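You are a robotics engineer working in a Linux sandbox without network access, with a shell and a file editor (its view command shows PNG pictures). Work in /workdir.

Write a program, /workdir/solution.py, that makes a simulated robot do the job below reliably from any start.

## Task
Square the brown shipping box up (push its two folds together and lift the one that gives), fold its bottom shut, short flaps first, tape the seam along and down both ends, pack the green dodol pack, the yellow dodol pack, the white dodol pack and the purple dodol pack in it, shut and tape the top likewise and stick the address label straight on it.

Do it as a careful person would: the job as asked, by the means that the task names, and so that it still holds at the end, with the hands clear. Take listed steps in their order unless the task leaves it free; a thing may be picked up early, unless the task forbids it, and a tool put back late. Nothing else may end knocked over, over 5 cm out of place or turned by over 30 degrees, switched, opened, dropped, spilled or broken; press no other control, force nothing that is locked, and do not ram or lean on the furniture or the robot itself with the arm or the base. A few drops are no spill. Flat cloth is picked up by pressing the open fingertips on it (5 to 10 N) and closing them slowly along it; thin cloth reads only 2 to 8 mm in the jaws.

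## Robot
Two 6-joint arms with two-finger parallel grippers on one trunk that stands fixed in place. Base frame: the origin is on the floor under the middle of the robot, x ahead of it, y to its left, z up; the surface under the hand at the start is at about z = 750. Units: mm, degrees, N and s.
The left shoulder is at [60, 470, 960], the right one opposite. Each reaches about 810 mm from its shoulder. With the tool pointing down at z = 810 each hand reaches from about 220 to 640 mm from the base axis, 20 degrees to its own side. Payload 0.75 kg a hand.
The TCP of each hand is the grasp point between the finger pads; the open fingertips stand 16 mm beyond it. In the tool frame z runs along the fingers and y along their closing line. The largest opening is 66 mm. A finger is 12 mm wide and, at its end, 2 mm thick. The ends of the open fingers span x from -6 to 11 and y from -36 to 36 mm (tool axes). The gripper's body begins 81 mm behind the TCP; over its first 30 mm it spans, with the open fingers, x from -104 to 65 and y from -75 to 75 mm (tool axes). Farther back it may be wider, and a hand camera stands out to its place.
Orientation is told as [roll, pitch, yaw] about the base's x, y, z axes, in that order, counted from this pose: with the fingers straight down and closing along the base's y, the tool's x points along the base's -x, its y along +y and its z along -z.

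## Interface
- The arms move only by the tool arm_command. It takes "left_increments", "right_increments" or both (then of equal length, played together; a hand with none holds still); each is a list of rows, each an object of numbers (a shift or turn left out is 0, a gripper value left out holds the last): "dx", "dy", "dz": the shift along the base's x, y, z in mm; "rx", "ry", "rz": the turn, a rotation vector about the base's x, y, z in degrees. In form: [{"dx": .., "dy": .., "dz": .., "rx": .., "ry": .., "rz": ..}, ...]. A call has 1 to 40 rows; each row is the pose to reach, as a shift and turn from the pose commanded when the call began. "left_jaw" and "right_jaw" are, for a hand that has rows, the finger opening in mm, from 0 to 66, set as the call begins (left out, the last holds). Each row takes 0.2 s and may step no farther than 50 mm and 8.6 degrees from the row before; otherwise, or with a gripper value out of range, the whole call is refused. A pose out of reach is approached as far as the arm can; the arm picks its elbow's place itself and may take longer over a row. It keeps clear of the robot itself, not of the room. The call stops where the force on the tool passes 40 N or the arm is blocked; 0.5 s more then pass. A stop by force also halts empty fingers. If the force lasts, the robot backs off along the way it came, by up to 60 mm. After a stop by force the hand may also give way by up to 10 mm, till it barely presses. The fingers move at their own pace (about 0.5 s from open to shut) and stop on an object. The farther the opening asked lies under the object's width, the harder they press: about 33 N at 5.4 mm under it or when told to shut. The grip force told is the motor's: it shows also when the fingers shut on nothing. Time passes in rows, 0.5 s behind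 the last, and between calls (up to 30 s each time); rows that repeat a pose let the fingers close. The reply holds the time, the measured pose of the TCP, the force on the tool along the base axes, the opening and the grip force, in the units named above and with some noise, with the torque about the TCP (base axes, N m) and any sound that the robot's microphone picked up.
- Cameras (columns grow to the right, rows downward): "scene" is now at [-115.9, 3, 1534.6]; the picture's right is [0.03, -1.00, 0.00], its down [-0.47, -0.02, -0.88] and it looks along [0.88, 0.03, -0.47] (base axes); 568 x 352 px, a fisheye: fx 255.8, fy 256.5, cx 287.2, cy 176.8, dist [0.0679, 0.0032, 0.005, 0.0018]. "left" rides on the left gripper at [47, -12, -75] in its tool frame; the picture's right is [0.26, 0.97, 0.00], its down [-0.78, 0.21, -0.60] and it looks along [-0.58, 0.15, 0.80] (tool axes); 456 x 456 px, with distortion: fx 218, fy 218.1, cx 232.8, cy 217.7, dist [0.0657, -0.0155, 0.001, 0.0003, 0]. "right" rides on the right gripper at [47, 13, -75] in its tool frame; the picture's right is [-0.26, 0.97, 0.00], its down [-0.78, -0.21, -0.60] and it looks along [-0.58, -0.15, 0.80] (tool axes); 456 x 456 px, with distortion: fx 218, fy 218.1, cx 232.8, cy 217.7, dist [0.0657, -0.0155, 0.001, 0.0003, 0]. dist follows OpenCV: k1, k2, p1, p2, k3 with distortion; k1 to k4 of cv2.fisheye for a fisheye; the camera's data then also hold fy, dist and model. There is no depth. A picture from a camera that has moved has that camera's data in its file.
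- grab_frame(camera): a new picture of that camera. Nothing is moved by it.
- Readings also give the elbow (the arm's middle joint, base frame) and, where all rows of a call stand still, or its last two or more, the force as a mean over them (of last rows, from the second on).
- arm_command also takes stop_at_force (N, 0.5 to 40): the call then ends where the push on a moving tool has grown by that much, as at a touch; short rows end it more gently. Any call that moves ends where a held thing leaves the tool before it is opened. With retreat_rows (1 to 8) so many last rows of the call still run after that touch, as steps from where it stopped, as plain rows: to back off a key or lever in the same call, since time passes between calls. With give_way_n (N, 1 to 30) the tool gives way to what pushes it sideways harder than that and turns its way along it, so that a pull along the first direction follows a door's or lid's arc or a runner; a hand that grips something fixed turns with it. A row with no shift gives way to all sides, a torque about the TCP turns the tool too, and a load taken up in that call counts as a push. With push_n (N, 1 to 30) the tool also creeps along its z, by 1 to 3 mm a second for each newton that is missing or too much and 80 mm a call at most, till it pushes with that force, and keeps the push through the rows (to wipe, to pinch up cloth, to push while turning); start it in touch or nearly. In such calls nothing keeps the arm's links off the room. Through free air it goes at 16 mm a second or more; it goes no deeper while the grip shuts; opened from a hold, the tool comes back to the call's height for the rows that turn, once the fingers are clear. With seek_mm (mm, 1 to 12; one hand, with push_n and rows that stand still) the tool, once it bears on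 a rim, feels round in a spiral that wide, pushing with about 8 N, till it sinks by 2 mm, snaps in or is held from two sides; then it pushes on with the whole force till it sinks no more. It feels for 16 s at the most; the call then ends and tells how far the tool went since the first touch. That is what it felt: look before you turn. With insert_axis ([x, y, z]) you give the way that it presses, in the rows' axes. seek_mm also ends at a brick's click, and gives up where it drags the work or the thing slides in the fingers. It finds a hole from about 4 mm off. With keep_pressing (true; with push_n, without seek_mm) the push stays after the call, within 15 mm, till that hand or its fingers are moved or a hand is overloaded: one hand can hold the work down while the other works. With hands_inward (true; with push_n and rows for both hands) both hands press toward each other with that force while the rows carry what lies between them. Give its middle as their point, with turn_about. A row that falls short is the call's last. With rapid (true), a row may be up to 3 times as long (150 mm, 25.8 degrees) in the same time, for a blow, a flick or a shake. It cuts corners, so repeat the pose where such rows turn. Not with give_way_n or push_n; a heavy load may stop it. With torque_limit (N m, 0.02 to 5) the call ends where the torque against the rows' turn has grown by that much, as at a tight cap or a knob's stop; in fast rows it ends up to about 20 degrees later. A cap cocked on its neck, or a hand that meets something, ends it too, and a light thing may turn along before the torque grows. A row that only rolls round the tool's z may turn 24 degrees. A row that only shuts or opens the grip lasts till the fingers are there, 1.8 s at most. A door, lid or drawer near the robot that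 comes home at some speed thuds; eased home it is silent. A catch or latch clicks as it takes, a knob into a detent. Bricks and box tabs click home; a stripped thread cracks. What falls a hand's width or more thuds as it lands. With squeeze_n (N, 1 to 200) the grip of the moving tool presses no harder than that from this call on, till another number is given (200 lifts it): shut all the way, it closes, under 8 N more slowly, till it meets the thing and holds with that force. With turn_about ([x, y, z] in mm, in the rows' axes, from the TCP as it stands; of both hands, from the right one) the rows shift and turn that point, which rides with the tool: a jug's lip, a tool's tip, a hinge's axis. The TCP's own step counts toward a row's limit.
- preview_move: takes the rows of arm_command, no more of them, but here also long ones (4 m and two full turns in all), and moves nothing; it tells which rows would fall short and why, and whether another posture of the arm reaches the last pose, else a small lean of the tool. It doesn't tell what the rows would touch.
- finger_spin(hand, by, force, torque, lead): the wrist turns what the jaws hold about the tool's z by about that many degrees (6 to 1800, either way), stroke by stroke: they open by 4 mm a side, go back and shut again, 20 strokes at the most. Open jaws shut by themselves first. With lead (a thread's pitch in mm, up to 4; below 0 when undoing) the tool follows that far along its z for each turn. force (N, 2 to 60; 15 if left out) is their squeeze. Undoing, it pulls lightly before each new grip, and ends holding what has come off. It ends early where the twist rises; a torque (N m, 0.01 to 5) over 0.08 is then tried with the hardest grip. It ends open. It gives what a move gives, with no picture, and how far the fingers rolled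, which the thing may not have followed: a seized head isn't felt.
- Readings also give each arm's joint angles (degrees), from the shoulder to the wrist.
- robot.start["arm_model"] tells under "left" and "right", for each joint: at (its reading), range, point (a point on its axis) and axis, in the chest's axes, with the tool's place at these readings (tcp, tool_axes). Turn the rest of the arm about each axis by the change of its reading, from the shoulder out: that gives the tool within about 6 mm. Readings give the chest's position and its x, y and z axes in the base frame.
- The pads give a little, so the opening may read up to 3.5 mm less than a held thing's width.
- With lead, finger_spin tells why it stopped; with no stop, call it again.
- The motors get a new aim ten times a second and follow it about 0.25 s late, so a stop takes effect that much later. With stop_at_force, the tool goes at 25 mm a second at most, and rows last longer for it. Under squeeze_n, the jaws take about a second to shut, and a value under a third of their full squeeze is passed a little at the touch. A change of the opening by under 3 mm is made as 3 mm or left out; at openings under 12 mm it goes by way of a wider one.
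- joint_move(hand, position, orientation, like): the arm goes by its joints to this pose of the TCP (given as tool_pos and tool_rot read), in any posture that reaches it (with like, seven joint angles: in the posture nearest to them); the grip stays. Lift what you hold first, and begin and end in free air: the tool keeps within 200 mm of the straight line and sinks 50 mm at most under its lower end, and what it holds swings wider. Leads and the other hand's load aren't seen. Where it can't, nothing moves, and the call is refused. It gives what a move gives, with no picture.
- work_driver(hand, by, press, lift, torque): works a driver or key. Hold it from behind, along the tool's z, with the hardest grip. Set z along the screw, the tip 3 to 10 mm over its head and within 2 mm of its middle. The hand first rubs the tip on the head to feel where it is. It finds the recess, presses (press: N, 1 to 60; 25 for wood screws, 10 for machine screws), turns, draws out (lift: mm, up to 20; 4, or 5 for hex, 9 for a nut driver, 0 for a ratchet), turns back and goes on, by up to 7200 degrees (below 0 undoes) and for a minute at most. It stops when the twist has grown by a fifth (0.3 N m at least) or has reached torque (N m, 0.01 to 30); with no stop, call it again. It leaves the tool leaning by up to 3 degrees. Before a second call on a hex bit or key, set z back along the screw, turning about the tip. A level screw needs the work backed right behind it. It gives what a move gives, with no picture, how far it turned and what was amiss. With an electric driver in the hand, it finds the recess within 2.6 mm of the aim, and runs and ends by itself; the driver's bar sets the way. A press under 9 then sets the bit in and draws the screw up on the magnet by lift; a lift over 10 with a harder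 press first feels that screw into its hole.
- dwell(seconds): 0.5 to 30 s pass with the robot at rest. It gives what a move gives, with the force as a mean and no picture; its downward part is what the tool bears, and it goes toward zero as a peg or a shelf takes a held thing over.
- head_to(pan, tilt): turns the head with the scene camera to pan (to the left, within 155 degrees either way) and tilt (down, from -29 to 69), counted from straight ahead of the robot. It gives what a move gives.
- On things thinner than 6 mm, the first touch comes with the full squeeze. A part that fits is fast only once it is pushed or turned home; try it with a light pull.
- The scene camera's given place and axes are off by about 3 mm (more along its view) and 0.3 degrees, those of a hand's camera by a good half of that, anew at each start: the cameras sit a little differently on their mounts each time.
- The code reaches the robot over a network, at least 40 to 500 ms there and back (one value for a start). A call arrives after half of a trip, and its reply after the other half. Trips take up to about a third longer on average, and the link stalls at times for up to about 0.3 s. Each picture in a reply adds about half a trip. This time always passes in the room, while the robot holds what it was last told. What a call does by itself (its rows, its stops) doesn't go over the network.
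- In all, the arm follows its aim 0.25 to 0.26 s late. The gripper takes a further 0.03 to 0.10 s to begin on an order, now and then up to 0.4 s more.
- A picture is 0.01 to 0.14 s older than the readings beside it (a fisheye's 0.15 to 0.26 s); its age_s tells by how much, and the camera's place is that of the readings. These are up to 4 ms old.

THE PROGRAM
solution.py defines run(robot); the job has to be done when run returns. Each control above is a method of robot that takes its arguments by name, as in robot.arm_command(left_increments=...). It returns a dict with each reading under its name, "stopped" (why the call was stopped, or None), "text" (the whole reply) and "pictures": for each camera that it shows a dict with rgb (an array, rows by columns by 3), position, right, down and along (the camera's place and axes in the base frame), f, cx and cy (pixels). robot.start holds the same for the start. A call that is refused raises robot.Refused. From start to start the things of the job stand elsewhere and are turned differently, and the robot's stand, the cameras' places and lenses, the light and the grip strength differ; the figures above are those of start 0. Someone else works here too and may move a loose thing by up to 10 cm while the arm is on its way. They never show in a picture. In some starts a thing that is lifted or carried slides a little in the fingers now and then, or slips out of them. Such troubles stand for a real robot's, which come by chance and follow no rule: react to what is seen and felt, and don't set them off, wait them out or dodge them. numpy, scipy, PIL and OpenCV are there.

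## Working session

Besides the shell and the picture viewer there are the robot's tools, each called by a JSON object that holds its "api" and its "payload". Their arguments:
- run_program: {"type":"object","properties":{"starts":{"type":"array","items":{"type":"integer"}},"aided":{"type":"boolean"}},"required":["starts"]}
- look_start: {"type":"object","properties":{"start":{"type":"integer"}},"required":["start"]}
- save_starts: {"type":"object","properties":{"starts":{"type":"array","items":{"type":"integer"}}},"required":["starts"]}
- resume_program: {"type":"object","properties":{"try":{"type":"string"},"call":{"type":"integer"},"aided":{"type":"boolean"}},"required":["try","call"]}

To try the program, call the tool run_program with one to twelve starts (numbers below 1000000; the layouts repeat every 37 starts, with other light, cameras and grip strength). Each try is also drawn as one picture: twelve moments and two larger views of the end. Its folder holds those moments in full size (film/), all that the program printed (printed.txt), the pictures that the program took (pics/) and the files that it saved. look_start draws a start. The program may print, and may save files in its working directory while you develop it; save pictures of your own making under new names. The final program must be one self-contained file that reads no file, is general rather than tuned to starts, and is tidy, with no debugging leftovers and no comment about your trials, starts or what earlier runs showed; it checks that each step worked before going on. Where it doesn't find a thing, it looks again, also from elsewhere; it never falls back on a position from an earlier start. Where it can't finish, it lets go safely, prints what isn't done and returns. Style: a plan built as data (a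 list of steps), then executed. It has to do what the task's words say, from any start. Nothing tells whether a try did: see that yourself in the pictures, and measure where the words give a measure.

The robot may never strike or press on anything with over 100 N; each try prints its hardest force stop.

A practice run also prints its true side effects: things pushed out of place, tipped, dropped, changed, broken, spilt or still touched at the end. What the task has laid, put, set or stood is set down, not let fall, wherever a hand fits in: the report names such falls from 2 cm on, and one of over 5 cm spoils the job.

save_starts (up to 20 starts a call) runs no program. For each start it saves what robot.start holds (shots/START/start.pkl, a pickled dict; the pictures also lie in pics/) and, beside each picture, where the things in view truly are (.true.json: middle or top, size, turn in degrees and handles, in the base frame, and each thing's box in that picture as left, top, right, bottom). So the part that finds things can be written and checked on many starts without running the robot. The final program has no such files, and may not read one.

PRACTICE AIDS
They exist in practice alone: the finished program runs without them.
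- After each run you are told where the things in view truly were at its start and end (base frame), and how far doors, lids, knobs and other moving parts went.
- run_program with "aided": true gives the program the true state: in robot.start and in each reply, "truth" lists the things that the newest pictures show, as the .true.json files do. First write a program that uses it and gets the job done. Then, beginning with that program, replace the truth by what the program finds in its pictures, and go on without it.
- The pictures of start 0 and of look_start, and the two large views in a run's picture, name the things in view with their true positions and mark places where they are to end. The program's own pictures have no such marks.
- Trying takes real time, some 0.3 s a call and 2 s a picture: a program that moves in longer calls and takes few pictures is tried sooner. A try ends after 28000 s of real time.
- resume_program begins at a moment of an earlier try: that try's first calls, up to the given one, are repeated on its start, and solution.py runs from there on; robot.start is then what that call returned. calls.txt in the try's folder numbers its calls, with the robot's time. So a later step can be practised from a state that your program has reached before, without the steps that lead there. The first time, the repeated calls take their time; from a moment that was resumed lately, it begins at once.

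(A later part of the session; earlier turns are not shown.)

```bash
cd /workdir; cat src/base.py src/arms.py src/debug.py; cat exp/e24.py
```

```text
import math
import time

import cv2
import numpy as np
from scipy.optimize import least_squares
from scipy.spatial.transform import Rotation

# ---------------------------------------------------------------- geometry

UP = np.array([0.0, 0.0, 1.0])
TOOL_DOWN = np.diag([-1.0, 1.0, -1.0])
SIDE = {"left": 1.0, "right": -1.0}
OTHER = {"left": "right", "right": "left"}


def vec(*v):
    return np.array(v, float)


def unit(v):
    v = np.asarray(v, float)
    return v / np.linalg.norm(v)


def rot(axis, degrees):
    return Rotation.from_rotvec(unit(axis) * math.radians(degrees)).as_matrix()


def rotvec(R):
    return np.degrees(Rotation.from_matrix(R).as_rotvec())


def from_rotvec(v):
    return Rotation.from_rotvec(np.radians(v)).as_matrix()


def pose(R=None, p=None):
    T = np.eye(4)
    if R is not None:
        T[:3, :3] = R
    if p is not None:
        T[:3, 3] = p
    return T


def inv(T):
    return pose(T[:3, :3].T, -T[:3, :3].T @ T[:3, 3])


def apply(T, points):
    return np.asarray(points, float) @ T[:3, :3].T + T[:3, 3]


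def shifted(T, d):
    return pose(T[:3, :3], T[:3, 3] + np.asarray(d, float))


def tool_axes(along, closing):
    """Axes of a tool whose fingers point `along` and close as nearly as can be along `closing`."""
    z = unit(along)
    y = unit(np.asarray(closing, float) - z * np.dot(closing, z))
    return np.column_stack([np.cross(y, z), y, z])


def blend(A, B, t):
    R = from_rotvec(t * rotvec(B[:3, :3] @ A[:3, :3].T)) @ A[:3, :3]
    return pose(R, A[:3, 3] + t * (B[:3, 3] - A[:3, 3]))


def gap(A, B):
    """Distance (mm) and angle (degrees) between two poses."""
    return np.linalg.norm(A[:3, 3] - B[:3, 3]), np.linalg.norm(rotvec(B[:3, :3] @ A[:3, :3].T))


def wrap(degrees, period=360.0):
    return (degrees + period / 2) % period - period / 2


# ---------------------------------------------------------------- arm kinematics

UPPER_ARM, UPPER_ARM_BEND, FOREARM, HAND_LENGTH = 305.9, 11.31, 300.0, 199.8
JOINT_LOW = vec(-175, -104, 2, -175, -105, -175)
JOINT_HIGH = vec(175, 70, 178, 175, 126, 175)
Y_AXIS = vec(0, 1, 0)


def shoulder(hand):
    return vec(60, 470 * SIDE[hand], 960)


def forward(hand, q):
    """Tool pose, elbow and wrist for six joint angles."""
    s = -SIDE[hand]
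    R = rot(UP, s * q[0])
    elbow = shoulder(hand) + R @ rot(Y_AXIS, q[1] + UPPER_ARM_BEND) @ (UP * UPPER_ARM)
    R = R @ rot(Y_AXIS, q[1] + q[2])
    wrist = elbow + R[:, 2] * FOREARM
    R = R @ rot(UP, s * q[3]) @ rot(Y_AXIS, q[4]) @ rot(UP, s * q[5])
    return pose(R, wrist + R[:, 2] * HAND_LENGTH), elbow, wrist


def postures(hand, T):
    """Both wrist postures for a tool pose, within the joints' ranges or not; none if it is too far."""
    s = -SIDE[hand]
    w = T[:3, 3] - T[:3, 2] * HAND_LENGTH - shoulder(hand)
    d = np.linalg.norm(w)
    if not 60 < d < UPPER_ARM + FOREARM - 0.5:
        return []
    swing = math.degrees(math.atan2(w[1], w[0]))
    lift = math.degrees(math.acos((UPPER_ARM ** 2 + d * d - FOREARM ** 2) / (2 * UPPER_ARM * d)))
    bend = 180 - math.degrees(math.acos((UPPER_ARM ** 2 + FOREARM ** 2 - d * d) / (2 * UPPER_ARM * FOREARM)))
    q1 = math.degrees(math.acos(w[2] / d)) - lift - UPPER_ARM_BEND
    q2 = bend + UPPER_ARM_BEND
    M = (rot(UP, swing) @ rot(Y_AXIS, q1 + q2)).T @ T[:3, :3]
    a = math.degrees(math.atan2(M[1, 2], M[0, 2]))
    b = math.degrees(math.acos(np.clip(M[2, 2], -1, 1)))
    c = math.degrees(math.atan2(M[2, 1], -M[2, 0]))
    return [vec(s * swing, q1, q2, s * a, b, s * c),
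            vec(s * swing, q1, q2, s * wrap(a + 180), -b, s * wrap(c + 180))]


def joint_margin(q):
    return float(min((q - JOINT_LOW).min(), (JOINT_HIGH - q).min()))


def read_pose(reply, hand):
    R = Rotation.from_euler("xyz", reply[hand + "_tool_rot"], degrees=True).as_matrix() @ TOOL_DOWN
    return pose(R, reply[hand + "_tool_pos"])


def read_joints(reply, hand):
    return np.delete(np.array(reply[hand + "_joint angles"], float), 2)


def euler(T):
    return [float(a) for a in Rotation.from_matrix(T[:3, :3] @ TOOL_DOWN.T).as_euler("xyz", degrees=True)]


# ---------------------------------------------------------------- moving soft arms accurately

SAG = vec(1.0, 0.19, 0.10, 0.7, 0.4, 1.5)
FRICTION = vec(0.19, 0.62, 0.25, 0.24, 0.33, 0.30)
FRICTION_PER_LOAD = vec(0, 0.07, 0.11, 0, 0, 0)
HOME_POSTURE = vec(0, 0, 90, 0, 90, 0)
ROW_KEYS = ("dx", "dy", "dz", "rx", "ry", "rz")


class Failed(Exception):
    """A step did not work."""


def joint_torques(hand, q, load, push, tip):
    """What each joint bears (N m) with a held `load` (kg, middle) while its `tip` pushes with a force."""
    T, elbow, wrist = forward(hand, q)
    s, base = -SIDE[hand], shoulder(hand)
    pitch = rot(UP, s * q[0])[:, 1]
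    forearm = unit(wrist - elbow)
    axes = np.array([UP, pitch, pitch, s * forearm, rot(forearm, s * q[3]) @ pitch, s * T[:3, 2]])
    origins = np.array([base, base, elbow, wrist, wrist, wrist])
    torques = np.zeros(6)
    weight = -9.81 * UP
    for force, at, joints in ((0.8 * weight, base + 0.75 * (elbow - base), 2),
                              (0.75 * weight, elbow + 0.55 * (wrist - elbow), 3),
                              (0.9 * weight, apply(T, (-8, 0, -120)), 6),
                              (load[0] * weight, apply(T, load[1]), 6), (-push, apply(T, tip), 6)):
        moments = np.cross((at - origins[:joints]) / 1000, force)
        torques[:joints] += (axes[:joints] * moments).sum(1)
    return torques


def nearest_posture(hand, T, like):
    found = postures(hand, T)
    return min(found, key=lambda q: np.abs(wrap(q - like))[3:].sum()) if found else None


def in_range(q, margin=3.0):
    return q is not None and joint_margin(q) > margin and q[2] > 24


class Arm:
    """One arm: its calibration, what it was last told and the joint angles it truly has."""

    def __init__(self, hand, reply):
        self.hand = hand
        self.offsets = np.zeros(6)
        self.mount = np.eye(4)
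        self.load = (0.0, np.zeros(3))
        self.push, self.tip = np.zeros(3), vec(0, 0, 16)
        self.lean = np.zeros(6)
        self.bias = np.zeros(6)
        self.read(reply)
        self.told, self.aim_q = self.read_T, self.q

    def read(self, reply):
        self.read_T = read_pose(reply, self.hand)
        joints = read_joints(reply, self.hand)
        solved = nearest_posture(self.hand, self.read_T, joints)
        self.read_q = solved if solved is not None and np.abs(solved - joints).max() < 1.5 else joints
        self.opening = reply[self.hand + "_gripper_width"]
        self.force = np.array(reply[self.hand + "_wrist_force"])

    @property
    def q(self):
        return self.read_q + self.offsets

    @property
    def T(self):
        return forward(self.hand, self.q)[0]

    @property
    def aim(self):
        return forward(self.hand, self.aim_q)[0]

    def solve(self, poses):
        """Joint angles along a path, or None where the arm cannot follow it."""
        path, q = [], self.aim_q
        for T in poses:
            nxt = nearest_posture(self.hand, T, q)
            if not in_range(nxt, 1.5) or np.abs(nxt - q).max() > 70:
                return None
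            path.append(nxt)
            q = nxt
        return path

    def order(self, q, push):
        """The pose to tell the robot so that the joints come to rest at q, sag and friction allowed for."""
        self.lean = np.clip(self.lean + 2.5 * (q - self.aim_q), -1, 1)
        self.aim_q, self.push = q, push
        return self.told_for(q)

    def told_for(self, q):
        torques = joint_torques(self.hand, q, self.load, self.push, self.tip)
        told = q - self.offsets - SAG * torques + self.lean * (FRICTION + FRICTION_PER_LOAD * np.abs(torques)) + self.bias
        told = np.clip(told, JOINT_LOW + 0.5, JOINT_HIGH - 0.5)
        told[2] = max(told[2], 19.0)
        return forward(self.hand, told)[0]


def pushing(place):
    """A place on a path is a pose, or a pose and the force to push with there."""
    return place if isinstance(place, tuple) else (place, np.zeros(3))


def spaced(starts, paths, step, turn):
    """The paths of one or two hands cut into rows of pose and push that keep in step with each other."""
    rows, at = {h: [] for h in paths}, {h: pushing(place) for h, place in starts.items()}
    for i in range(max(map(len, paths.values()))):
        to = {h: pushing(p[min(i, len(p) - 1)]) for h, p in paths.items()}
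        n = math.ceil(max(max(*np.divide(gap(at[h][0], to[h][0]), (step, turn)),
                              np.linalg.norm(at[h][1] - to[h][1]) / 3, 1) for h in paths))
        for h in paths:
            rows[h] += [(blend(at[h][0], to[h][0], t), at[h][1] + t * (to[h][1] - at[h][1]))
                        for t in np.arange(1, n + 1) / n]
        at = to
    return rows


class Body:
    """Both arms and the cameras, in true coordinates."""

    def __init__(self, robot):
        self.robot = robot
        self.reply = robot.start
        self.arms = {h: Arm(h, robot.start) for h in SIDE}
        self.scene_fix = np.eye(4)

    def __getitem__(self, hand):
        return self.arms[hand]

    def call(self, name, **arguments):
        self.reply = getattr(self.robot, name)(**arguments)
        for arm in self.arms.values():
            arm.read(self.reply)
        return self.reply["stopped"]

    def send(self, told, jaws=None, **options):
        """Plays told poses; after a stop, takes the place where the arms are as their aim."""
        rows = spaced({h: self[h].told for h in told}, told, 48, 8.3)
        rows = {h: [T for T, _ in places] for h, places in rows.items()}
        for k in range(0, len(next(iter(rows.values()))), 40):
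            arguments = dict(options)
            for hand, poses in rows.items():
                A = self[hand].told
                arguments[hand + "_increments"] = [
                    dict(zip(ROW_KEYS, map(float, np.r_[B[:3, 3] - A[:3, 3], rotvec(B[:3, :3] @ A[:3, :3].T)])))
                    for B in poses[k:k + 40]]
                self[hand].told = poses[k:k + 40][-1]
                if jaws and hand in jaws:
                    arguments[hand + "_jaw"] = float(jaws[hand])
            stopped = self.call("arm_command", **arguments)
            if stopped:
                print("stopped:", stopped)
                for hand in rows:
                    self.swing(hand, self[hand].T, self[hand].q)
                return stopped
        return None

    def go(self, paths, jaws=None, step=36.0, turn=7.0, hold=0, **options):
        """Moves one or both hands along straight lines through the given poses."""
        rows = spaced({h: (self[h].aim, self[h].push) for h in paths}, paths, step, turn)
        rows = {h: places + places[-1:] * hold for h, places in rows.items()}
        solved = {h: self[h].solve([T for T, _ in places]) for h, places in rows.items()}
        for hand, path in solved.items():
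            if path is None:
                raise Failed(f"the {hand} hand cannot follow a path to {rows[hand][-1][0][:3, 3].round()}")
        told = {h: [self[h].order(q, push) for q, (_, push) in zip(solved[h], rows[h])] for h in rows}
        return self.send(told, jaws, **options)

    def move(self, hand, *poses, jaw=None, **options):
        return self.go({hand: list(poses)}, None if jaw is None else {hand: jaw}, **options)

    def grip(self, hand, opening, **options):
        return self.send({hand: [self[hand].told] * 2}, {hand: opening}, **options)

    def swing(self, hand, T, like=HOME_POSTURE):
        """Goes by the joints; this also makes the told pose known exactly."""
        arm = self[hand]
        T, arm.push = pushing(T)
        q = nearest_posture(hand, T, like)
        if q is None:
            raise Failed(f"the {hand} hand cannot reach {T[:3, 3].round()}")
        arm.lean, arm.aim_q = np.clip(q - arm.q, -1, 1), q
        arm.told = arm.told_for(q)
        return self.call("joint_move", hand=hand, position=[float(x) for x in arm.told[:3, 3]],
                         orientation=euler(arm.told), like=[float(x) for x in np.insert(q, 2, 0)])

    def settle(self, *hands, within=1.5, tries=4):
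        """Takes out what error remains in free air."""
        for _ in range(tries):
            told = {}
            for hand in hands:
                arm = self[hand]
                distance, angle = gap(arm.T, arm.aim)
                if distance > within or angle > 0.5 * within:
                    error = arm.aim_q - arm.q
                    error[np.abs(error) < 0.06] = 0
                    back = error * arm.lean < 0
                    arm.bias = np.clip(arm.bias + np.where(back, 0.6, 1.0) * error, -4, 4)
                    arm.lean = np.clip(arm.lean + 4.0 * error, -1, 1)
                    told[hand] = [arm.told_for(arm.aim_q)]
            if not told:
                return
            self.send(told)

    def look(self, camera):
        reply = self.robot.grab_frame(camera=camera)
        view = View(reply["pictures"][camera])
        if camera in SIDE:
            arm = self[camera]
            view.in_tool, view.read_q = inv(arm.read_T) @ view.T, arm.read_q
            view.T = arm.T @ arm.mount @ view.in_tool
        else:
            view.T = self.scene_fix @ view.T
        view.reply = reply
        return view

import pickle, json, os
np.set_printoptions(precision=1, suppress=True, linewidth=200)
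DRY = False
KNOWN = {26: {"left": vec(-.13, .14, -.58, 1.04, .21, 1.6), "right": vec(-.75, -.7, .62, 2.43, -.74, -.73)}}

def truth(r):
    return {x["name"].replace("brown shipping box", "box"): x for x in r.get("truth", [])}

def snap(b, cam, name=None):
    v = b.look(cam)
    if name:
        with open(name + ".pkl", "wb") as f:
            pickle.dump(dict(v.reply, readings={k: x for k, x in b.reply.items() if k not in ("pictures", "truth")}, camT=v.T, tools={h: b[h].T for h in SIDE}), f)
        cv2.imwrite(name + ".png", v.rgb[:, :, ::-1])
    return v

def show(b, tag, *hands):
    for h in hands or SIDE:
        a = b[h]
        print(tag, h[0], "t%.0f" % b.reply["time_s"], a.T[:3, 3], "e", a.T[:3, 3] - a.aim[:3, 3], "%.1f" % gap(a.T, a.aim)[1], "F", a.force.round(), "w", a.opening)

def down(p, yaw=0, tilt=0, az=None):
    """tool down, turned by yaw, leaning so that it points toward azimuth az"""
    az = yaw if az is None else az
    return pose(rot(rot(UP, az) @ vec(0, -1, 0), tilt) @ rot(UP, yaw) @ TOOL_DOWN if tilt else rot(UP, yaw) @ TOOL_DOWN, p)

def boxtruth(r, tag=""):
    t = truth(r)
    s = tag
    if "box" in t: s += " box %s yaw %s tilt %s" % (t["box"]["centre"], t["box"]["yaw"], t["box"]["tilt"])
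    for k, x in t.items():
        if k.startswith("box ") and "now" in x: s += " %s=%d" % ("".join(w[0] for w in k.split()[1:]), x["now"])
    print(s)

def begin(robot, start=26, sync=True):
    b = Body(robot)
    for h in SIDE:
        b[h].offsets = KNOWN[start][h]
        b[h].aim_q = b[h].q
        if sync: b.swing(h, b[h].T, b[h].q)
    return b

def guntruth(r, tag=""):
    t = truth(r)
    print(tag, [(k, {a: v for a, v in x.items() if a not in ("name", "box")}) for k, x in t.items() if "tape" in k])

def aim_cam(h, campos, target, up=UP, below=20):
    """tool pose whose camera stands at campos and sees target `below` degrees from the middle, away from the fingers"""
    Rc = Rotation.from_matrix(CAM_AXES[h]).as_matrix()
    z = unit(np.asarray(target, float) - campos)
    y = unit(up - z * np.dot(up, z))
    C = np.column_stack([np.cross(y, z), y, z]) @ rot(vec(1, 0, 0), -below)
    R = C @ Rc.T
    return pose(R, np.asarray(campos, float) - R @ CAM_AT[h])
CAM_AT = {"left": vec(47, -12, -75), "right": vec(47, 13, -75)}
CAM_AXES = {"left": np.array([[0.26, 0.97, 0.0], [-0.78, 0.21, -0.6], [-0.58, 0.15, 0.8]]).T, "right": np.array([[-0.26, 0.97, 0.0], [-0.78, -0.21, -0.6], [-0.58, -0.15, 0.8]]).T}

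ROLLER = vec(141, -50, 0)
def gun_in_hand(b, H0, r):
    x = truth(r)["red tape gun"]; T = b["right"].T
    def make(p): return pose(from_rotvec((p[4], p[0], p[5])), (p[1], p[2], p[3])) @ H0
    def res(p):
        G = T @ make(p)
        return np.r_[G[:3, 3] - x["centre"], apply(G, (-93.6, -18, 0)) - x["handles"][0], (math.degrees(math.acos(G[2, 2])) - x["tilt"]), p[4] * 0.7, p[5] * 0.3, p[1:4] * 0.02]
    f = least_squares(res, np.zeros(6)); print("in hand", f.x, "%.1f" % np.abs(f.fun).max())
    return make(f.x)

def touching(R, point, at):
    """pose with axes R whose tool-frame point `at` lies on `point`"""
    return pose(R, np.asarray(point, float) - R @ np.asarray(at, float))

def lean(az, t):
    """unit vector leaning t from straight down toward azimuth az"""
    a, t = math.radians(az), math.radians(t)
    return vec(math.cos(a) * math.sin(t), math.sin(a) * math.sin(t), -math.cos(t))

def best_flip(b, hand, poses):
    """the path as given or rolled by 180, whichever keeps the joints farther from their ends"""
    best = None
    for flip in (0, 180):
        path = [T @ pose(rot(UP, flip)) for T in poses]
        for q in postures(hand, path[0]):
            qs = []
            for T, _ in spaced({0: path[0]}, {0: path}, 30, 6)[0]:
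                n = nearest_posture(hand, T, q)
                if n is None or np.abs(n - q).max() > 40: qs = None; break
                qs.append(n); q = n
            if qs is None: continue
            score = min(min(joint_margin(q) for q in qs), 25) - 0.05 * np.abs(qs[0] - b[hand].q)[3:].sum()
            if best is None or score > best[0]: best = (score, path, qs)
    if best is None: raise Failed("no path for " + hand)
    print(hand, "score %.0f" % best[0], best[2][0], best[2][-1])
    return best[1], best[2][0]

def boxpose(r):
    """box frame from the truth of its walls and flaps"""
    t = truth(r); P, Q = [], []
    M = box_plates(90, np.zeros((2, 4)))[0]
    for w, n in enumerate(("front", "right", "back", "left")):
        x = t.get("box %s wall" % n) if w else t.get("box")
        if x: P.append(M[w]); Q.append(x["centre"])
        for e, s in (("bottom", -1), ("top", 1)):
            x = t.get("box %s %s flap" % (n, e))
            if x: P.append(M[w] + UP * s * HALF_HEIGHT[w]); Q.append(x["pivot"])
    P, Q = np.array(P), np.array(Q, float)
    R = Rotation.align_vectors(Q - Q.mean(0), P - P.mean(0))[0].as_matrix()
    T = pose(R, Q.mean(0) - R @ P.mean(0))
    print("box at", T[:3, 3], "x", T[:3, 0].round(2).tolist(), "z", T[:3, 2].round(2).tolist(), "n", len(P), "err %.1f" % np.abs(apply(T, P) - Q).max())
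    return T

LOG = []
_call = Body.call
def _logged(self, name, **a):
    out = _call(self, name, **a)
    r = self.reply
    for h in SIDE:
        arm = self[h]
        tq = nearest_posture(h, arm.told, arm.read_q)
        if tq is not None and not out: LOG.append((h, name, r["time_s"], tq, arm.read_q, r[h + "_wrist_force"], r[h + "_torque"], arm.lean, arm.load[0]))
    if not DRY:
        with open("log.pkl", "wb") as f: pickle.dump(LOG, f)
    return out
Body.call = _logged
def heard(b): return [l for l in b.reply["text"].split("\n") if "heard" in l]

def run(robot):
    b = begin(robot, sync=False)
    B = boxpose(snap(b, "scene", "s0").reply)
    def rep(tag, cam="scene"): show(b, tag); r = snap(b, cam, tag).reply; boxtruth(r); return boxpose(r)
    def station(B): return pose(rot(UP, wrap(math.degrees(math.atan2(B[1, 0], B[0, 0])), 180)), (B[0, 3], B[1, 3], 930.5))
    S = station(B)
    def finger(h, x, y, z, tilt, turn=0, roll=0, which=0):
        s = SIDE[h]
        R = rot(UP, turn) @ rot(vec(0, 1, 0), roll) @ tool_axes(lean(-90 * s, tilt), (s, 0, 0))
        return S @ touching(R, (x, y, z), (11, which * s * 34, 16))
    b.swing("right", (finger("right", -45, -34, 0, 47), -8 * UP), b["right"].q)
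    b.swing("left", (finger("left", -45, 31, 0, 45), -8 * UP), b["left"].q)
    b.move("right", (finger("right", -45, -38, 0, 55), -11 * UP), step=4, turn=3); rep("sync")
    b["left"].tip = vec(11, 34, 16)
    b.move("left", *[(finger("left", -11, 31, 0, tilt, turn, roll, 1), -7 * UP) for tilt, turn, roll in ((45, 0, 8), (40, 30, 10), (35, 60, 10))], step=5, turn=4); rep("swung")
    b["left"].tip = vec(11, 0, 16)
    b.move("left", (finger("left", -11, 31, 0, 35, 62, 0, 1), -14 * UP), step=4, turn=3); rep("both")
    b.move("right", finger("right", -45, -38, 12, 55), shifted(finger("right", -45, -80, 70, 55), (0, 0, 0)), step=12); rep("held")
    # gun
    G = pose(rot(UP, 10), (459, -498, 779))
    grasp = G @ down((-52, -18, -4), 180)
    H = inv(G @ down((-52, -18, -4), 0, 38) @ pose(rot(UP, 180))) @ G
    best = None
    for turn in (-120 - 2, 240 - 2):
        def held(p, yaw, at): R = rot(UP, yaw) @ rot(Y_AXIS, p) @ H[:3, :3].T; return pose(R, at)
        path = [shifted(grasp, (0, 0, 70)), grasp] + [shifted(grasp, G[:3, :3] @ vec(193 * (1 - math.cos(a)), 0, 193 * math.sin(a))) for a in (0.25, 0.5, 0.75)] + [held(38, 10 + turn * t, (450, -500 + 80 * t, 1000 + 50 * t)) for t in np.linspace(0, 1, 6)] + [held(85, 10 + turn, (500, -330, 1100))]
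        for q in postures("right", path[0]):
            qs = [q]
            for T, _ in spaced({0: path[0]}, {0: path}, 30, 6)[0]:
                n = nearest_posture("right", T, qs[-1])
                if not in_range(n, 2) or np.abs(n - qs[-1]).max() > 40: break
                qs.append(n)
            else: best = path, q; print("gun path", turn, q, qs[-1])
    path, q = best
    b.move("right", shifted(b["right"].aim, (0, -80, 30)), jaw=46)
    b.swing("right", shifted(path[0], (0, 0, 80)), q)
    b.move("right", path[0]); b.settle("right"); snap(b, "right", "gun0"); b.move("right", grasp, step=15); show(b, "g", "right")
    b.grip("right", 0); snap(b, "right", "gun1")
    b["right"].load = (0.25, vec(50, 0, 45))
    b.move("right", *path[2:5], step=12)
    if not DRY: gun_in_hand(b, H, snap(b, "scene", "s1").reply)
    b["right"].load = (0.4, vec(50, 0, 45))
    b.move("right", path[5], step=12)
    if not DRY: gun_in_hand(b, H, snap(b, "scene", "s2").reply); snap(b, "right", "gun2")
    b.move("right", *path[6:], step=25, turn=7)
    if not DRY: gun_in_hand(b, H, snap(b, "scene", "s3").reply); snap(b, "right", "gun3")
```

{"api": "resume_program", "payload": {"try": "030_start26", "call": 151, "aided": true}}

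```text
start 26: the program ran to its end; ended at 609 s after 30 calls; force stops 0; side effects: order back bottom is still touched; order front bottom is still touched; order gun is still touched; picture: runs/031_start26/film.png
truly, at the start (base frame, mm): brown shipping box middle [440.0, -97.0, 752.0], turned -90.0 degrees; green dodol pack middle [346.0, 207.0, 768.0], turned -170.0 degrees; brown shipping box inside top [398.0, -97.0, 833.0], turned -90.0 degrees; yellow dodol pack middle [330.0, 98.0, 768.0], turned 0.0 degrees; white dodol pack middle [467.0, 196.0, 768.0], turned -100.0 degrees; purple dodol pack middle [448.0, 98.0, 768.0], turned 6.0 degrees; address label middle [563.0, 158.0, 825.0], turned -90.0 degrees; brown shipping box left bottom flap middle [355.0, -67.0, 758.0], turned to 0.0 degrees (shut 90.0, open 0.0); brown shipping box front bottom flap middle [351.0, -97.0, 752.0], turned to 0.0 degrees (shut 90.0, open 0.0); brown shipping box left wall middle [440.0, -67.0, 758.0], turned to 2.0 degrees (shut 90.0, open 0.0); brown shipping box back bottom flap middle [351.0, -257.0, 761.0], turned to 0.0 degrees (shut 90.0, open 0.0); brown shipping box back wall middle [440.0, -257.0, 761.0], turned to 178.0 degrees (shut 90.0, open 0.0); brown shipping box left top flap middle [525.0, -67.0, 758.0], turned to 0.0 degrees (shut 90.0, open 0.0); brown shipping box front top flap middle [529.0, -97.0, 752.0], turned to 0.0 degrees (shut 90.0, open 0.0); brown shipping box back top flap middle [529.0, -257.0, 761.0], turned to 0.0 degrees (shut 90.0, open 0.0); label feeder middle [601.0, 158.0, 787.0], turned -90.0 degrees
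truly, at the end (base frame, mm): brown shipping box middle [431.0, 21.0, 879.0], turned 157.0 degrees; green dodol pack middle [346.0, 207.0, 768.0], turned -170.0 degrees; brown shipping box inside top [399.0, -54.0, 921.0], turned 157.0 degrees; yellow dodol pack middle [330.0, 98.0, 768.0], turned 0.0 degrees; white dodol pack middle [467.0, 196.0, 768.0], turned -100.0 degrees; purple dodol pack middle [449.0, 111.0, 768.0], turned 2.0 degrees; address label middle [563.0, 158.0, 825.0], turned -90.0 degrees; brown shipping box back bottom flap middle [386.0, -93.0, 927.0], turned to 89.9 degrees (shut 90.0, open 0.0); brown shipping box front bottom flap middle [415.0, -17.0, 927.0], turned to 89.8 degrees (shut 90.0, open 0.0); brown shipping box right bottom flap middle [335.0, -26.0, 920.0], turned to 94.4 degrees (shut 90.0, open 0.0); red tape gun middle [510.0, -350.0, 1041.0], turned -123.0 degrees; brown shipping box left bottom flap middle [466.0, -84.0, 919.0], turned to 96.1 degrees (shut 90.0, open 0.0); brown shipping box back wall middle [370.0, -131.0, 879.0], turned to 89.0 degrees (shut 90.0, open 0.0); brown shipping box right wall middle [297.0, -11.0, 879.0], turned to 91.0 degrees (shut 90.0, open 0.0); brown shipping box left wall middle [503.0, -99.0, 879.0], turned to 91.0 degrees (shut 90.0, open 0.0); brown shipping box right top flap middle [297.0, -11.0, 794.0], turned to 0.0 degrees (shut 90.0, open 0.0)
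truly, parts that move: brown shipping box left bottom flap turns from 90 (shut) to 0 (open) degrees: 0 at the start, 0 to 96.3 on the way, 96.1 at the end; brown shipping box front bottom flap turns from 90 (shut) to 0 (open) degrees: 0 at the start, -1.3 to 90.4 on the way, 89.8 at the end; brown shipping box left wall turns from 90 (shut) to 0 (open) degrees: 2 at the start, 2 to 91 on the way, 91 at the end; brown shipping box back bottom flap turns from 90 (shut) to 0 (open) degrees: 0 at the start, -2.7 to 90.6 on the way, 89.9 at the end; brown shipping box back wall turns from 90 (shut) to 0 (open) degrees: 178 at the start, 89 to 178 on the way, 89 at the end; brown shipping box left top flap turns from 90 (shut) to 0 (open) degrees: 0 at the start, 0 to 0 on the way, -0 at the end; brown shipping box front top flap turns from 90 (shut) to 0 (open) degrees: 0 at the start, 0 to 1.7 on the way, 1.2 at the end; brown shipping box back top flap turns from 90 (shut) to 0 (open) degrees: 0 at the start, -0.8 to 3.4 on the way, 0.9 at the end
box at [402.3 -58.5 879. ] x [0.92, -0.39, -0.0] z [-0.0, -0.0, -1.0] n 10 err 1.8
sync l t563 [375.5  -9.  948. ] e [ 1.2  0.2 -1.6] 0.5 F [ 5. -6.  2.] w 66.0
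sync r t563 [343.3 -82.4 946.2] e [-0.  -0.2 -2.5] 0.5 F [5. 8. 2.] w 66.0
 box [431.0, 21.0, 879.0] yaw 157.0 tilt 90 fbf=88 bbf=90 rbf=94 bw=89 rw=90 lbf=96 btf=0 ftf=0 lw=90
box at [400.7 -54.8 879. ] x [0.92, -0.38, -0.0] z [-0.0, -0.0, -1.0] n 10 err 1.2
swung l t568 [379.7 -42.8 958.6] e [-0.4  0.9  3.1] 0.3 F [-7. 12.  3.] w 66.0
swung r t568 [342.8 -83.4 946.2] e [-0.5 -1.2 -2.4] 0.4 F [3. 5. 3.] w 66.0
 box [431.0, 22.0, 879.0] yaw 157.0 tilt 90 bbf=90 fbf=83 rbf=94 bw=89 lbf=96 rw=91 lw=91 btf=0 rtf=0
box at [400.7 -54.2 879. ] x [0.92, -0.38, 0.0] z [0.0, 0.0, -1.0] n 10 err 1.1
both l t570 [377.4 -45.2 946.1] e [-0.4  1.8 -3.8] 0.6 F [-5. 11.  4.] w 66.0
both r t570 [342.7 -83.6 946.2] e [-0.6 -1.4 -2.4] 0.4 F [3. 4. 3.] w 66.0
 box [432.0, 23.0, 879.0] yaw 157.0 tilt 90 bbf=90 fbf=90 rbf=94 bw=89 lbf=96 rw=91 lw=91 btf=0 rtf=0 ftf=1
box at [401. -53. 879.] x [0.92, -0.39, -0.0] z [0.0, 0.0, -1.0] n 11 err 0.9
held l t574 [377.2 -45.6 946.3] e [-0.6  1.4 -3.6] 0.6 F [-3.  8.  6.] w 66.0
held r t574 [ 327.6 -122.1 1017.2] e [ 0.6 -1.2 -1.5] 0.2 F [ 7.  7. -2.] w 66.0
 box [432.0, 22.0, 879.0] yaw 157.0 tilt 90 bbf=90 fbf=90 rbf=94 lbf=96 bw=89 rw=91 lw=91 rtf=0 ftf=1 btf=0
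box at [401.  -53.7 879. ] x [0.92, -0.38, 0.0] z [0.0, 0.0, -1.0] n 11 err 0.8
gun path 238 [ -8.9  13.1 117.2   0.   49.7 161.1] [  0.7   5.   88.3  45.4  71.3 -76.6]
g r t587 [ 411.5 -523.2  776.4] e [0.6 1.6 1.4] 0.3 F [ 3. -1.  4.] w 45.9
in hand [-0.9  6.7  2.4  1.  -0.1  0.8] 0.2
in hand [-2.   7.6  3.1  0.4 -0.   0.6] 0.2
in hand [-2.2  9.7 -1.4 -0.3 -0.1  1.1] 0.4
```

```bash
cd /workdir; tail -3 runs/031_start26/calls.txt; ls runs/031_start26; cat exp/e19.py exp/e21.py exp/e22.py; cat src/boxmodel.py src/cam.py
```

```text
179 607.4 s arm_command
180 607.7 s grab_frame
181 608.3 s grab_frame
both.pkl
both.png
calls.txt
film
film.png
gun0.pkl
gun0.png
gun1.pkl
gun1.png
gun2.pkl
gun2.png
gun3.pkl
gun3.png
held.pkl
held.png
log.pkl
pics
printed.txt
s0.pkl
s0.png
s1.pkl
s1.png
s2.pkl
s2.png
s3.pkl
s3.png
solution.py
swung.pkl
swung.png
sync.pkl
sync.png

def run(robot):
    b = begin(robot, sync=False)
    b["right"].load = (0.4, vec(-60, 0, 30))
    b.swing("right", b["right"].T, b["right"].q)
    L = b["left"]
    r = snap(b, "scene", "s0").reply; B = boxpose(r); boxtruth(r); show(b, "held")
    names = set(truth(r))
    H = gun_in_hand(b, inv(down((-44, -18, -4), 0, 30)), r)
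    c = B[:3, 3]; yaw = wrap(math.degrees(math.atan2(B[1, 0], B[0, 0])), 180)
    S = pose(rot(UP, yaw), (c[0], c[1], 930.5))
    def at(x, z, tilt=5, y=0):
        R = rot(Y_AXIS, -tilt) @ np.column_stack([(0, 0, -1), (1, 0, 0), (0, -1, 0)])
        return S @ pose(R, vec(x, y, z) - R @ ROLLER) @ inv(H)
    b.move("right", shifted(b["right"].aim, (0, 0, 140)), at(140, -20, 5, -170), at(142, -45, 5, -100), at(140, -48), turn=5); b.settle("right")
    r = snap(b, "scene", "s2").reply
    if not DRY and "red tape gun" in truth(r): H = gun_in_hand(b, H, r)
    b.move("right", at(138, -48)); b.settle("right")
    def step(tag, *poses, **kw):
        b.move("right", *poses, step=6, turn=3, hold=1, **kw)
        print(tag, "roller", apply(inv(S) @ b["right"].T @ H, ROLLER), "F", b["right"].force, [l for l in b.reply["text"].split("\n") if "ound" in l or "hear" in l])
        v = snap(b, "scene", tag); snap(b, "right", tag + "r"); snap(b, "left", tag + "l")
        boxtruth(v.reply); print("   ", [n for n in truth(v.reply) if n not in names])
    step("touch", at(119, -48))
    step("up", at(119, -8))
    step("edge", at(118, 2), at(111, 8), at(100, 7))
    step("top", at(45, 3, 10))

def run(robot):
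    b = begin(robot, sync=False)
    b["right"].load = (0.4, vec(-60, 0, 30))
    b.swing("right", b["right"].T, b["right"].q)
    r = snap(b, "scene", "s0").reply; B = boxpose(r); boxtruth(r); show(b, "held")
    names = set(truth(r))
    H = gun_in_hand(b, inv(down((-44, -18, -4), 0, 30)), r)
    c = B[:3, 3]; yaw = wrap(math.degrees(math.atan2(B[1, 0], B[0, 0])), 180)
    S = pose(rot(UP, yaw), (c[0], c[1], 930.5))
    def at(x, z, tilt=10, y=0):
        R = rot(Y_AXIS, -tilt) @ np.column_stack([(0, 0, -1), (1, 0, 0), (0, -1, 0)])
        return S @ pose(R, vec(x, y, z) - R @ ROLLER) @ inv(H)
    b.move("right", shifted(b["right"].aim, (0, 0, 140)), at(110, 0, 10, -190), at(100, 50, 10, -120), at(98, 45), turn=5); b.settle("right")
    r = snap(b, "scene", "s2").reply
    if not DRY and "red tape gun" in truth(r): H = gun_in_hand(b, H, r)
    b.move("right", at(98, 35)); b.settle("right")
    def step(tag, *poses, **kw):
        b.move("right", *poses, step=5, turn=3, hold=3, **kw)
        print(tag, "roller", apply(inv(S) @ b["right"].T @ H, ROLLER), "F", b["right"].force, [l for l in b.reply["text"].split("\n") if "ound" in l or "hear" in l])
        v = snap(b, "scene", tag)
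        boxtruth(v.reply); print("   ", [n for n in truth(v.reply) if n not in names])
        if not DRY and "red tape gun" in truth(v.reply): gun_in_hand(b, H, v.reply)
    for k, (z, tilt) in enumerate(((2, 10), (-10, 10))):
        step("touch%d" % k, at(98, z, tilt))
        step("roll%d" % k, at(42, z, tilt))
        step("lift%d" % k, at(42, 45, tilt), at(42, 50, tilt, -60))
        b.move("right", at(98, 50, tilt), at(98, 35, tilt), step=10)

def run(robot):
    b = begin(robot, sync=False)
    b["right"].load = (0.4, vec(-60, 0, 30))
    r = snap(b, "scene", "s0").reply; B = boxpose(r); boxtruth(r); show(b, "held")
    H = gun_in_hand(b, inv(down((-44, -18, -4), 0, 36)), r)
    b.swing("right", shifted(b["right"].T, (0, 0, -15)), b["right"].q)
    L = b["left"]; T0 = L.T
    b.swing("left", shifted(T0, (0, 0, 6)), L.q)
    b.move("left", shifted(T0, (0, 0, 12)), shifted(T0, (3, 62, 12)), shifted(T0, (3, 62, -20)), step=10); show(b, "left")
    r = snap(b, "scene", "s1").reply; B = boxpose(r); boxtruth(r)
    c = B[:3, 3]; yaw = wrap(math.degrees(math.atan2(B[1, 0], B[0, 0])), 180)
    S = pose(rot(UP, yaw), (c[0], c[1], 930.5))
    def at(x, z, tilt=10, y=0):
        R = rot(Y_AXIS, -tilt) @ np.column_stack([(0, 0, -1), (1, 0, 0), (0, -1, 0)])
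        return S @ pose(R, vec(x, y, z) - R @ ROLLER) @ inv(H)
    def step(tag, *poses, **kw):
        b.move("right", *poses, step=6, turn=3, hold=2, **kw)
        print(tag, "roller", apply(inv(S) @ b["right"].T @ H, ROLLER), "F", b["right"].force, heard(b))
        v = snap(b, "scene", tag); boxtruth(v.reply)
        if not DRY and "red tape gun" in truth(v.reply): gun_in_hand(b, H, v.reply)
    step("top", at(40, -8, 10), at(-40, -8, 35), at(-100, -6, 55))
    step("edge", at(-110, 2, 58), at(-117, 0, 60), at(-118, -10, 62))
    step("wall", at(-114, -22, 62), at(-114, -62, 62))
    step("t45", at(-118, -62, 45))
    step("t30", at(-124, -62, 30))
    step("t18", at(-130, -62, 18))
    step("away", at(-165, -50, 18), at(-165, 20, 18, -60))

# ---------------------------------------------------------------- the box as twelve hinged plates

TABLE_Z = 750.0
LENGTH, WIDTH, BOARD, FLAP, SLOT = 220.0, 160.0, 3.5, 81.0, 3.0
HALF_HEIGHT = (48.0, 44.0, 48.0, 44.0)
BOTTOM, TOP = 0, 1


def box_plates(square, flaps):
    """Middles, axes and half sizes of the four walls and eight flaps in the box's own frame.

    x runs along the long walls and z toward the top. `square` is 90 when squared up; flaps[end][wall]
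    is 0 for a flap in line with its wall and 90 for a shut one. Walls 0 and 2 are the long ones.
    """
    a = math.radians(square)
    across = vec(-math.cos(a), math.sin(a), 0)
    outward = vec(math.sin(a), math.cos(a), 0)
    x, y = vec(1, 0, 0), vec(0, 1, 0)
    middle = np.array([-across * WIDTH / 2, -x * LENGTH / 2, across * WIDTH / 2, x * LENGTH / 2])
    normal = np.array([-y, -outward, y, outward])
    along = np.array([x, across, x, across])
    middle = middle + normal * BOARD / 2
    height = np.array(HALF_HEIGHT)
    half = vec(LENGTH, WIDTH, LENGTH, WIDTH) / 2
    up = np.tile(UP, (4, 1))
    middles, axes = [middle], [np.stack([along, up, normal], -1)]
    sizes = [np.c_[half, height, np.full(4, BOARD / 2)]]
    for end, sign in ((BOTTOM, -1), (TOP, 1)):
        t = np.radians(flaps[end])[:, None]
        out = sign * up * np.cos(t) - normal * np.sin(t)
        middles.append(middle + sign * up * height[:, None] + out * FLAP / 2)
        axes.append(np.stack([along, out, normal * np.cos(t) + sign * up * np.sin(t)], -1))
        sizes.append(np.c_[half - SLOT, np.full(4, FLAP / 2), np.full(4, BOARD / 2)])
    return np.concatenate(middles), np.concatenate(axes), np.concatenate(sizes)


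class Box:
    def __init__(self, T, square=90.0, flaps=None):
        self.T, self.square = T, square
        self.flaps = np.zeros((2, 4)) if flaps is None else np.array(flaps, float)

    def plates(self):
        middles, axes, sizes = box_plates(self.square, self.flaps)
        return apply(self.T, middles), self.T[:3, :3] @ axes, sizes


def hits(plates, origin, rays):
    """Distance along each ray to each plate; infinite where it misses."""
    middles, axes, sizes = plates
    o = np.einsum("pi,pij->pj", origin - middles, axes)
    d = np.einsum("ni,pij->npj", rays, axes)
    d = np.where(np.abs(d) < 1e-9, 1e-9, d)
    a, b = (-sizes - o) / d, (sizes - o) / d
    near, far = np.minimum(a, b).max(-1), np.maximum(a, b).min(-1)
    return np.where((near <= far) & (near > 0), near, np.inf)


# ---------------------------------------------------------------- cameras

class View:
    """A picture with the lens and the pose (camera to base) it was taken with."""

    def __init__(self, picture):
        self.rgb = np.asarray(picture["rgb"])
        axes = np.column_stack([picture["right"], picture["down"], picture["along"]])
        self.T = pose(Rotation.from_matrix(axes).as_matrix(), picture["position"])
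        self.f = vec(picture["f"], picture.get("fy", picture["f"]))
        self.c = vec(picture["cx"], picture["cy"])
        self.dist = np.asarray(picture["dist"], float)
        self.fisheye = picture["model"] == "fisheye"

    def pixels(self, points):
        """Where points of the camera's own frame show; far outside the picture if behind it."""
        P = np.asarray(points, float)
        x, y, z = P[..., 0], P[..., 1], P[..., 2]
        k = self.dist
        if self.fisheye:
            r = np.hypot(x, y) + 1e-9
            t = np.arctan2(r, z)
            s = t * (1 + k[0] * t ** 2 + k[1] * t ** 4 + k[2] * t ** 6 + k[3] * t ** 8) / r
            u, v = x * s, y * s
        else:
            z = np.maximum(z, 1e-3)
            x, y = x / z, y / z
            r2 = np.minimum(x * x + y * y, 3.0)
            s = 1 + k[0] * r2 + k[1] * r2 ** 2 + k[4] * r2 ** 3
            u = x * s + 2 * k[2] * x * y + k[3] * (r2 + 2 * x * x)
            v = y * s + k[2] * (r2 + 2 * y * y) + 2 * k[3] * x * y
        return np.stack([u, v], -1) * self.f + self.c

    def project(self, points):
        return self.pixels(apply(inv(self.T), points))

    def rays(self, pixels):
        """Unit directions, in the base frame, that these pixels look along."""
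        px = np.asarray(pixels, float)
        K = np.array([[self.f[0], 0, self.c[0]], [0, self.f[1], self.c[1]], [0, 0, 1]])
        undistort = cv2.fisheye.undistortPoints if self.fisheye else cv2.undistortPoints
        xy = undistort(px.reshape(-1, 1, 2), K, self.dist).reshape(-1, 2)
        d = np.c_[xy, np.ones(len(xy))] @ self.T[:3, :3].T
        return (d / np.linalg.norm(d, axis=1, keepdims=True)).reshape(px.shape[:-1] + (3,))

    def on_level(self, pixels, z):
        d = self.rays(pixels)
        return self.T[:3, 3] + d * ((z - self.T[2, 3]) / d[..., 2:3])

    def sample(self, points, image=None):
        """The picture's values at a grid of points."""
        px = self.project(points).astype(np.float32)
        return cv2.remap(self.rgb if image is None else image, px[..., 0], px[..., 1], cv2.INTER_LINEAR)
```

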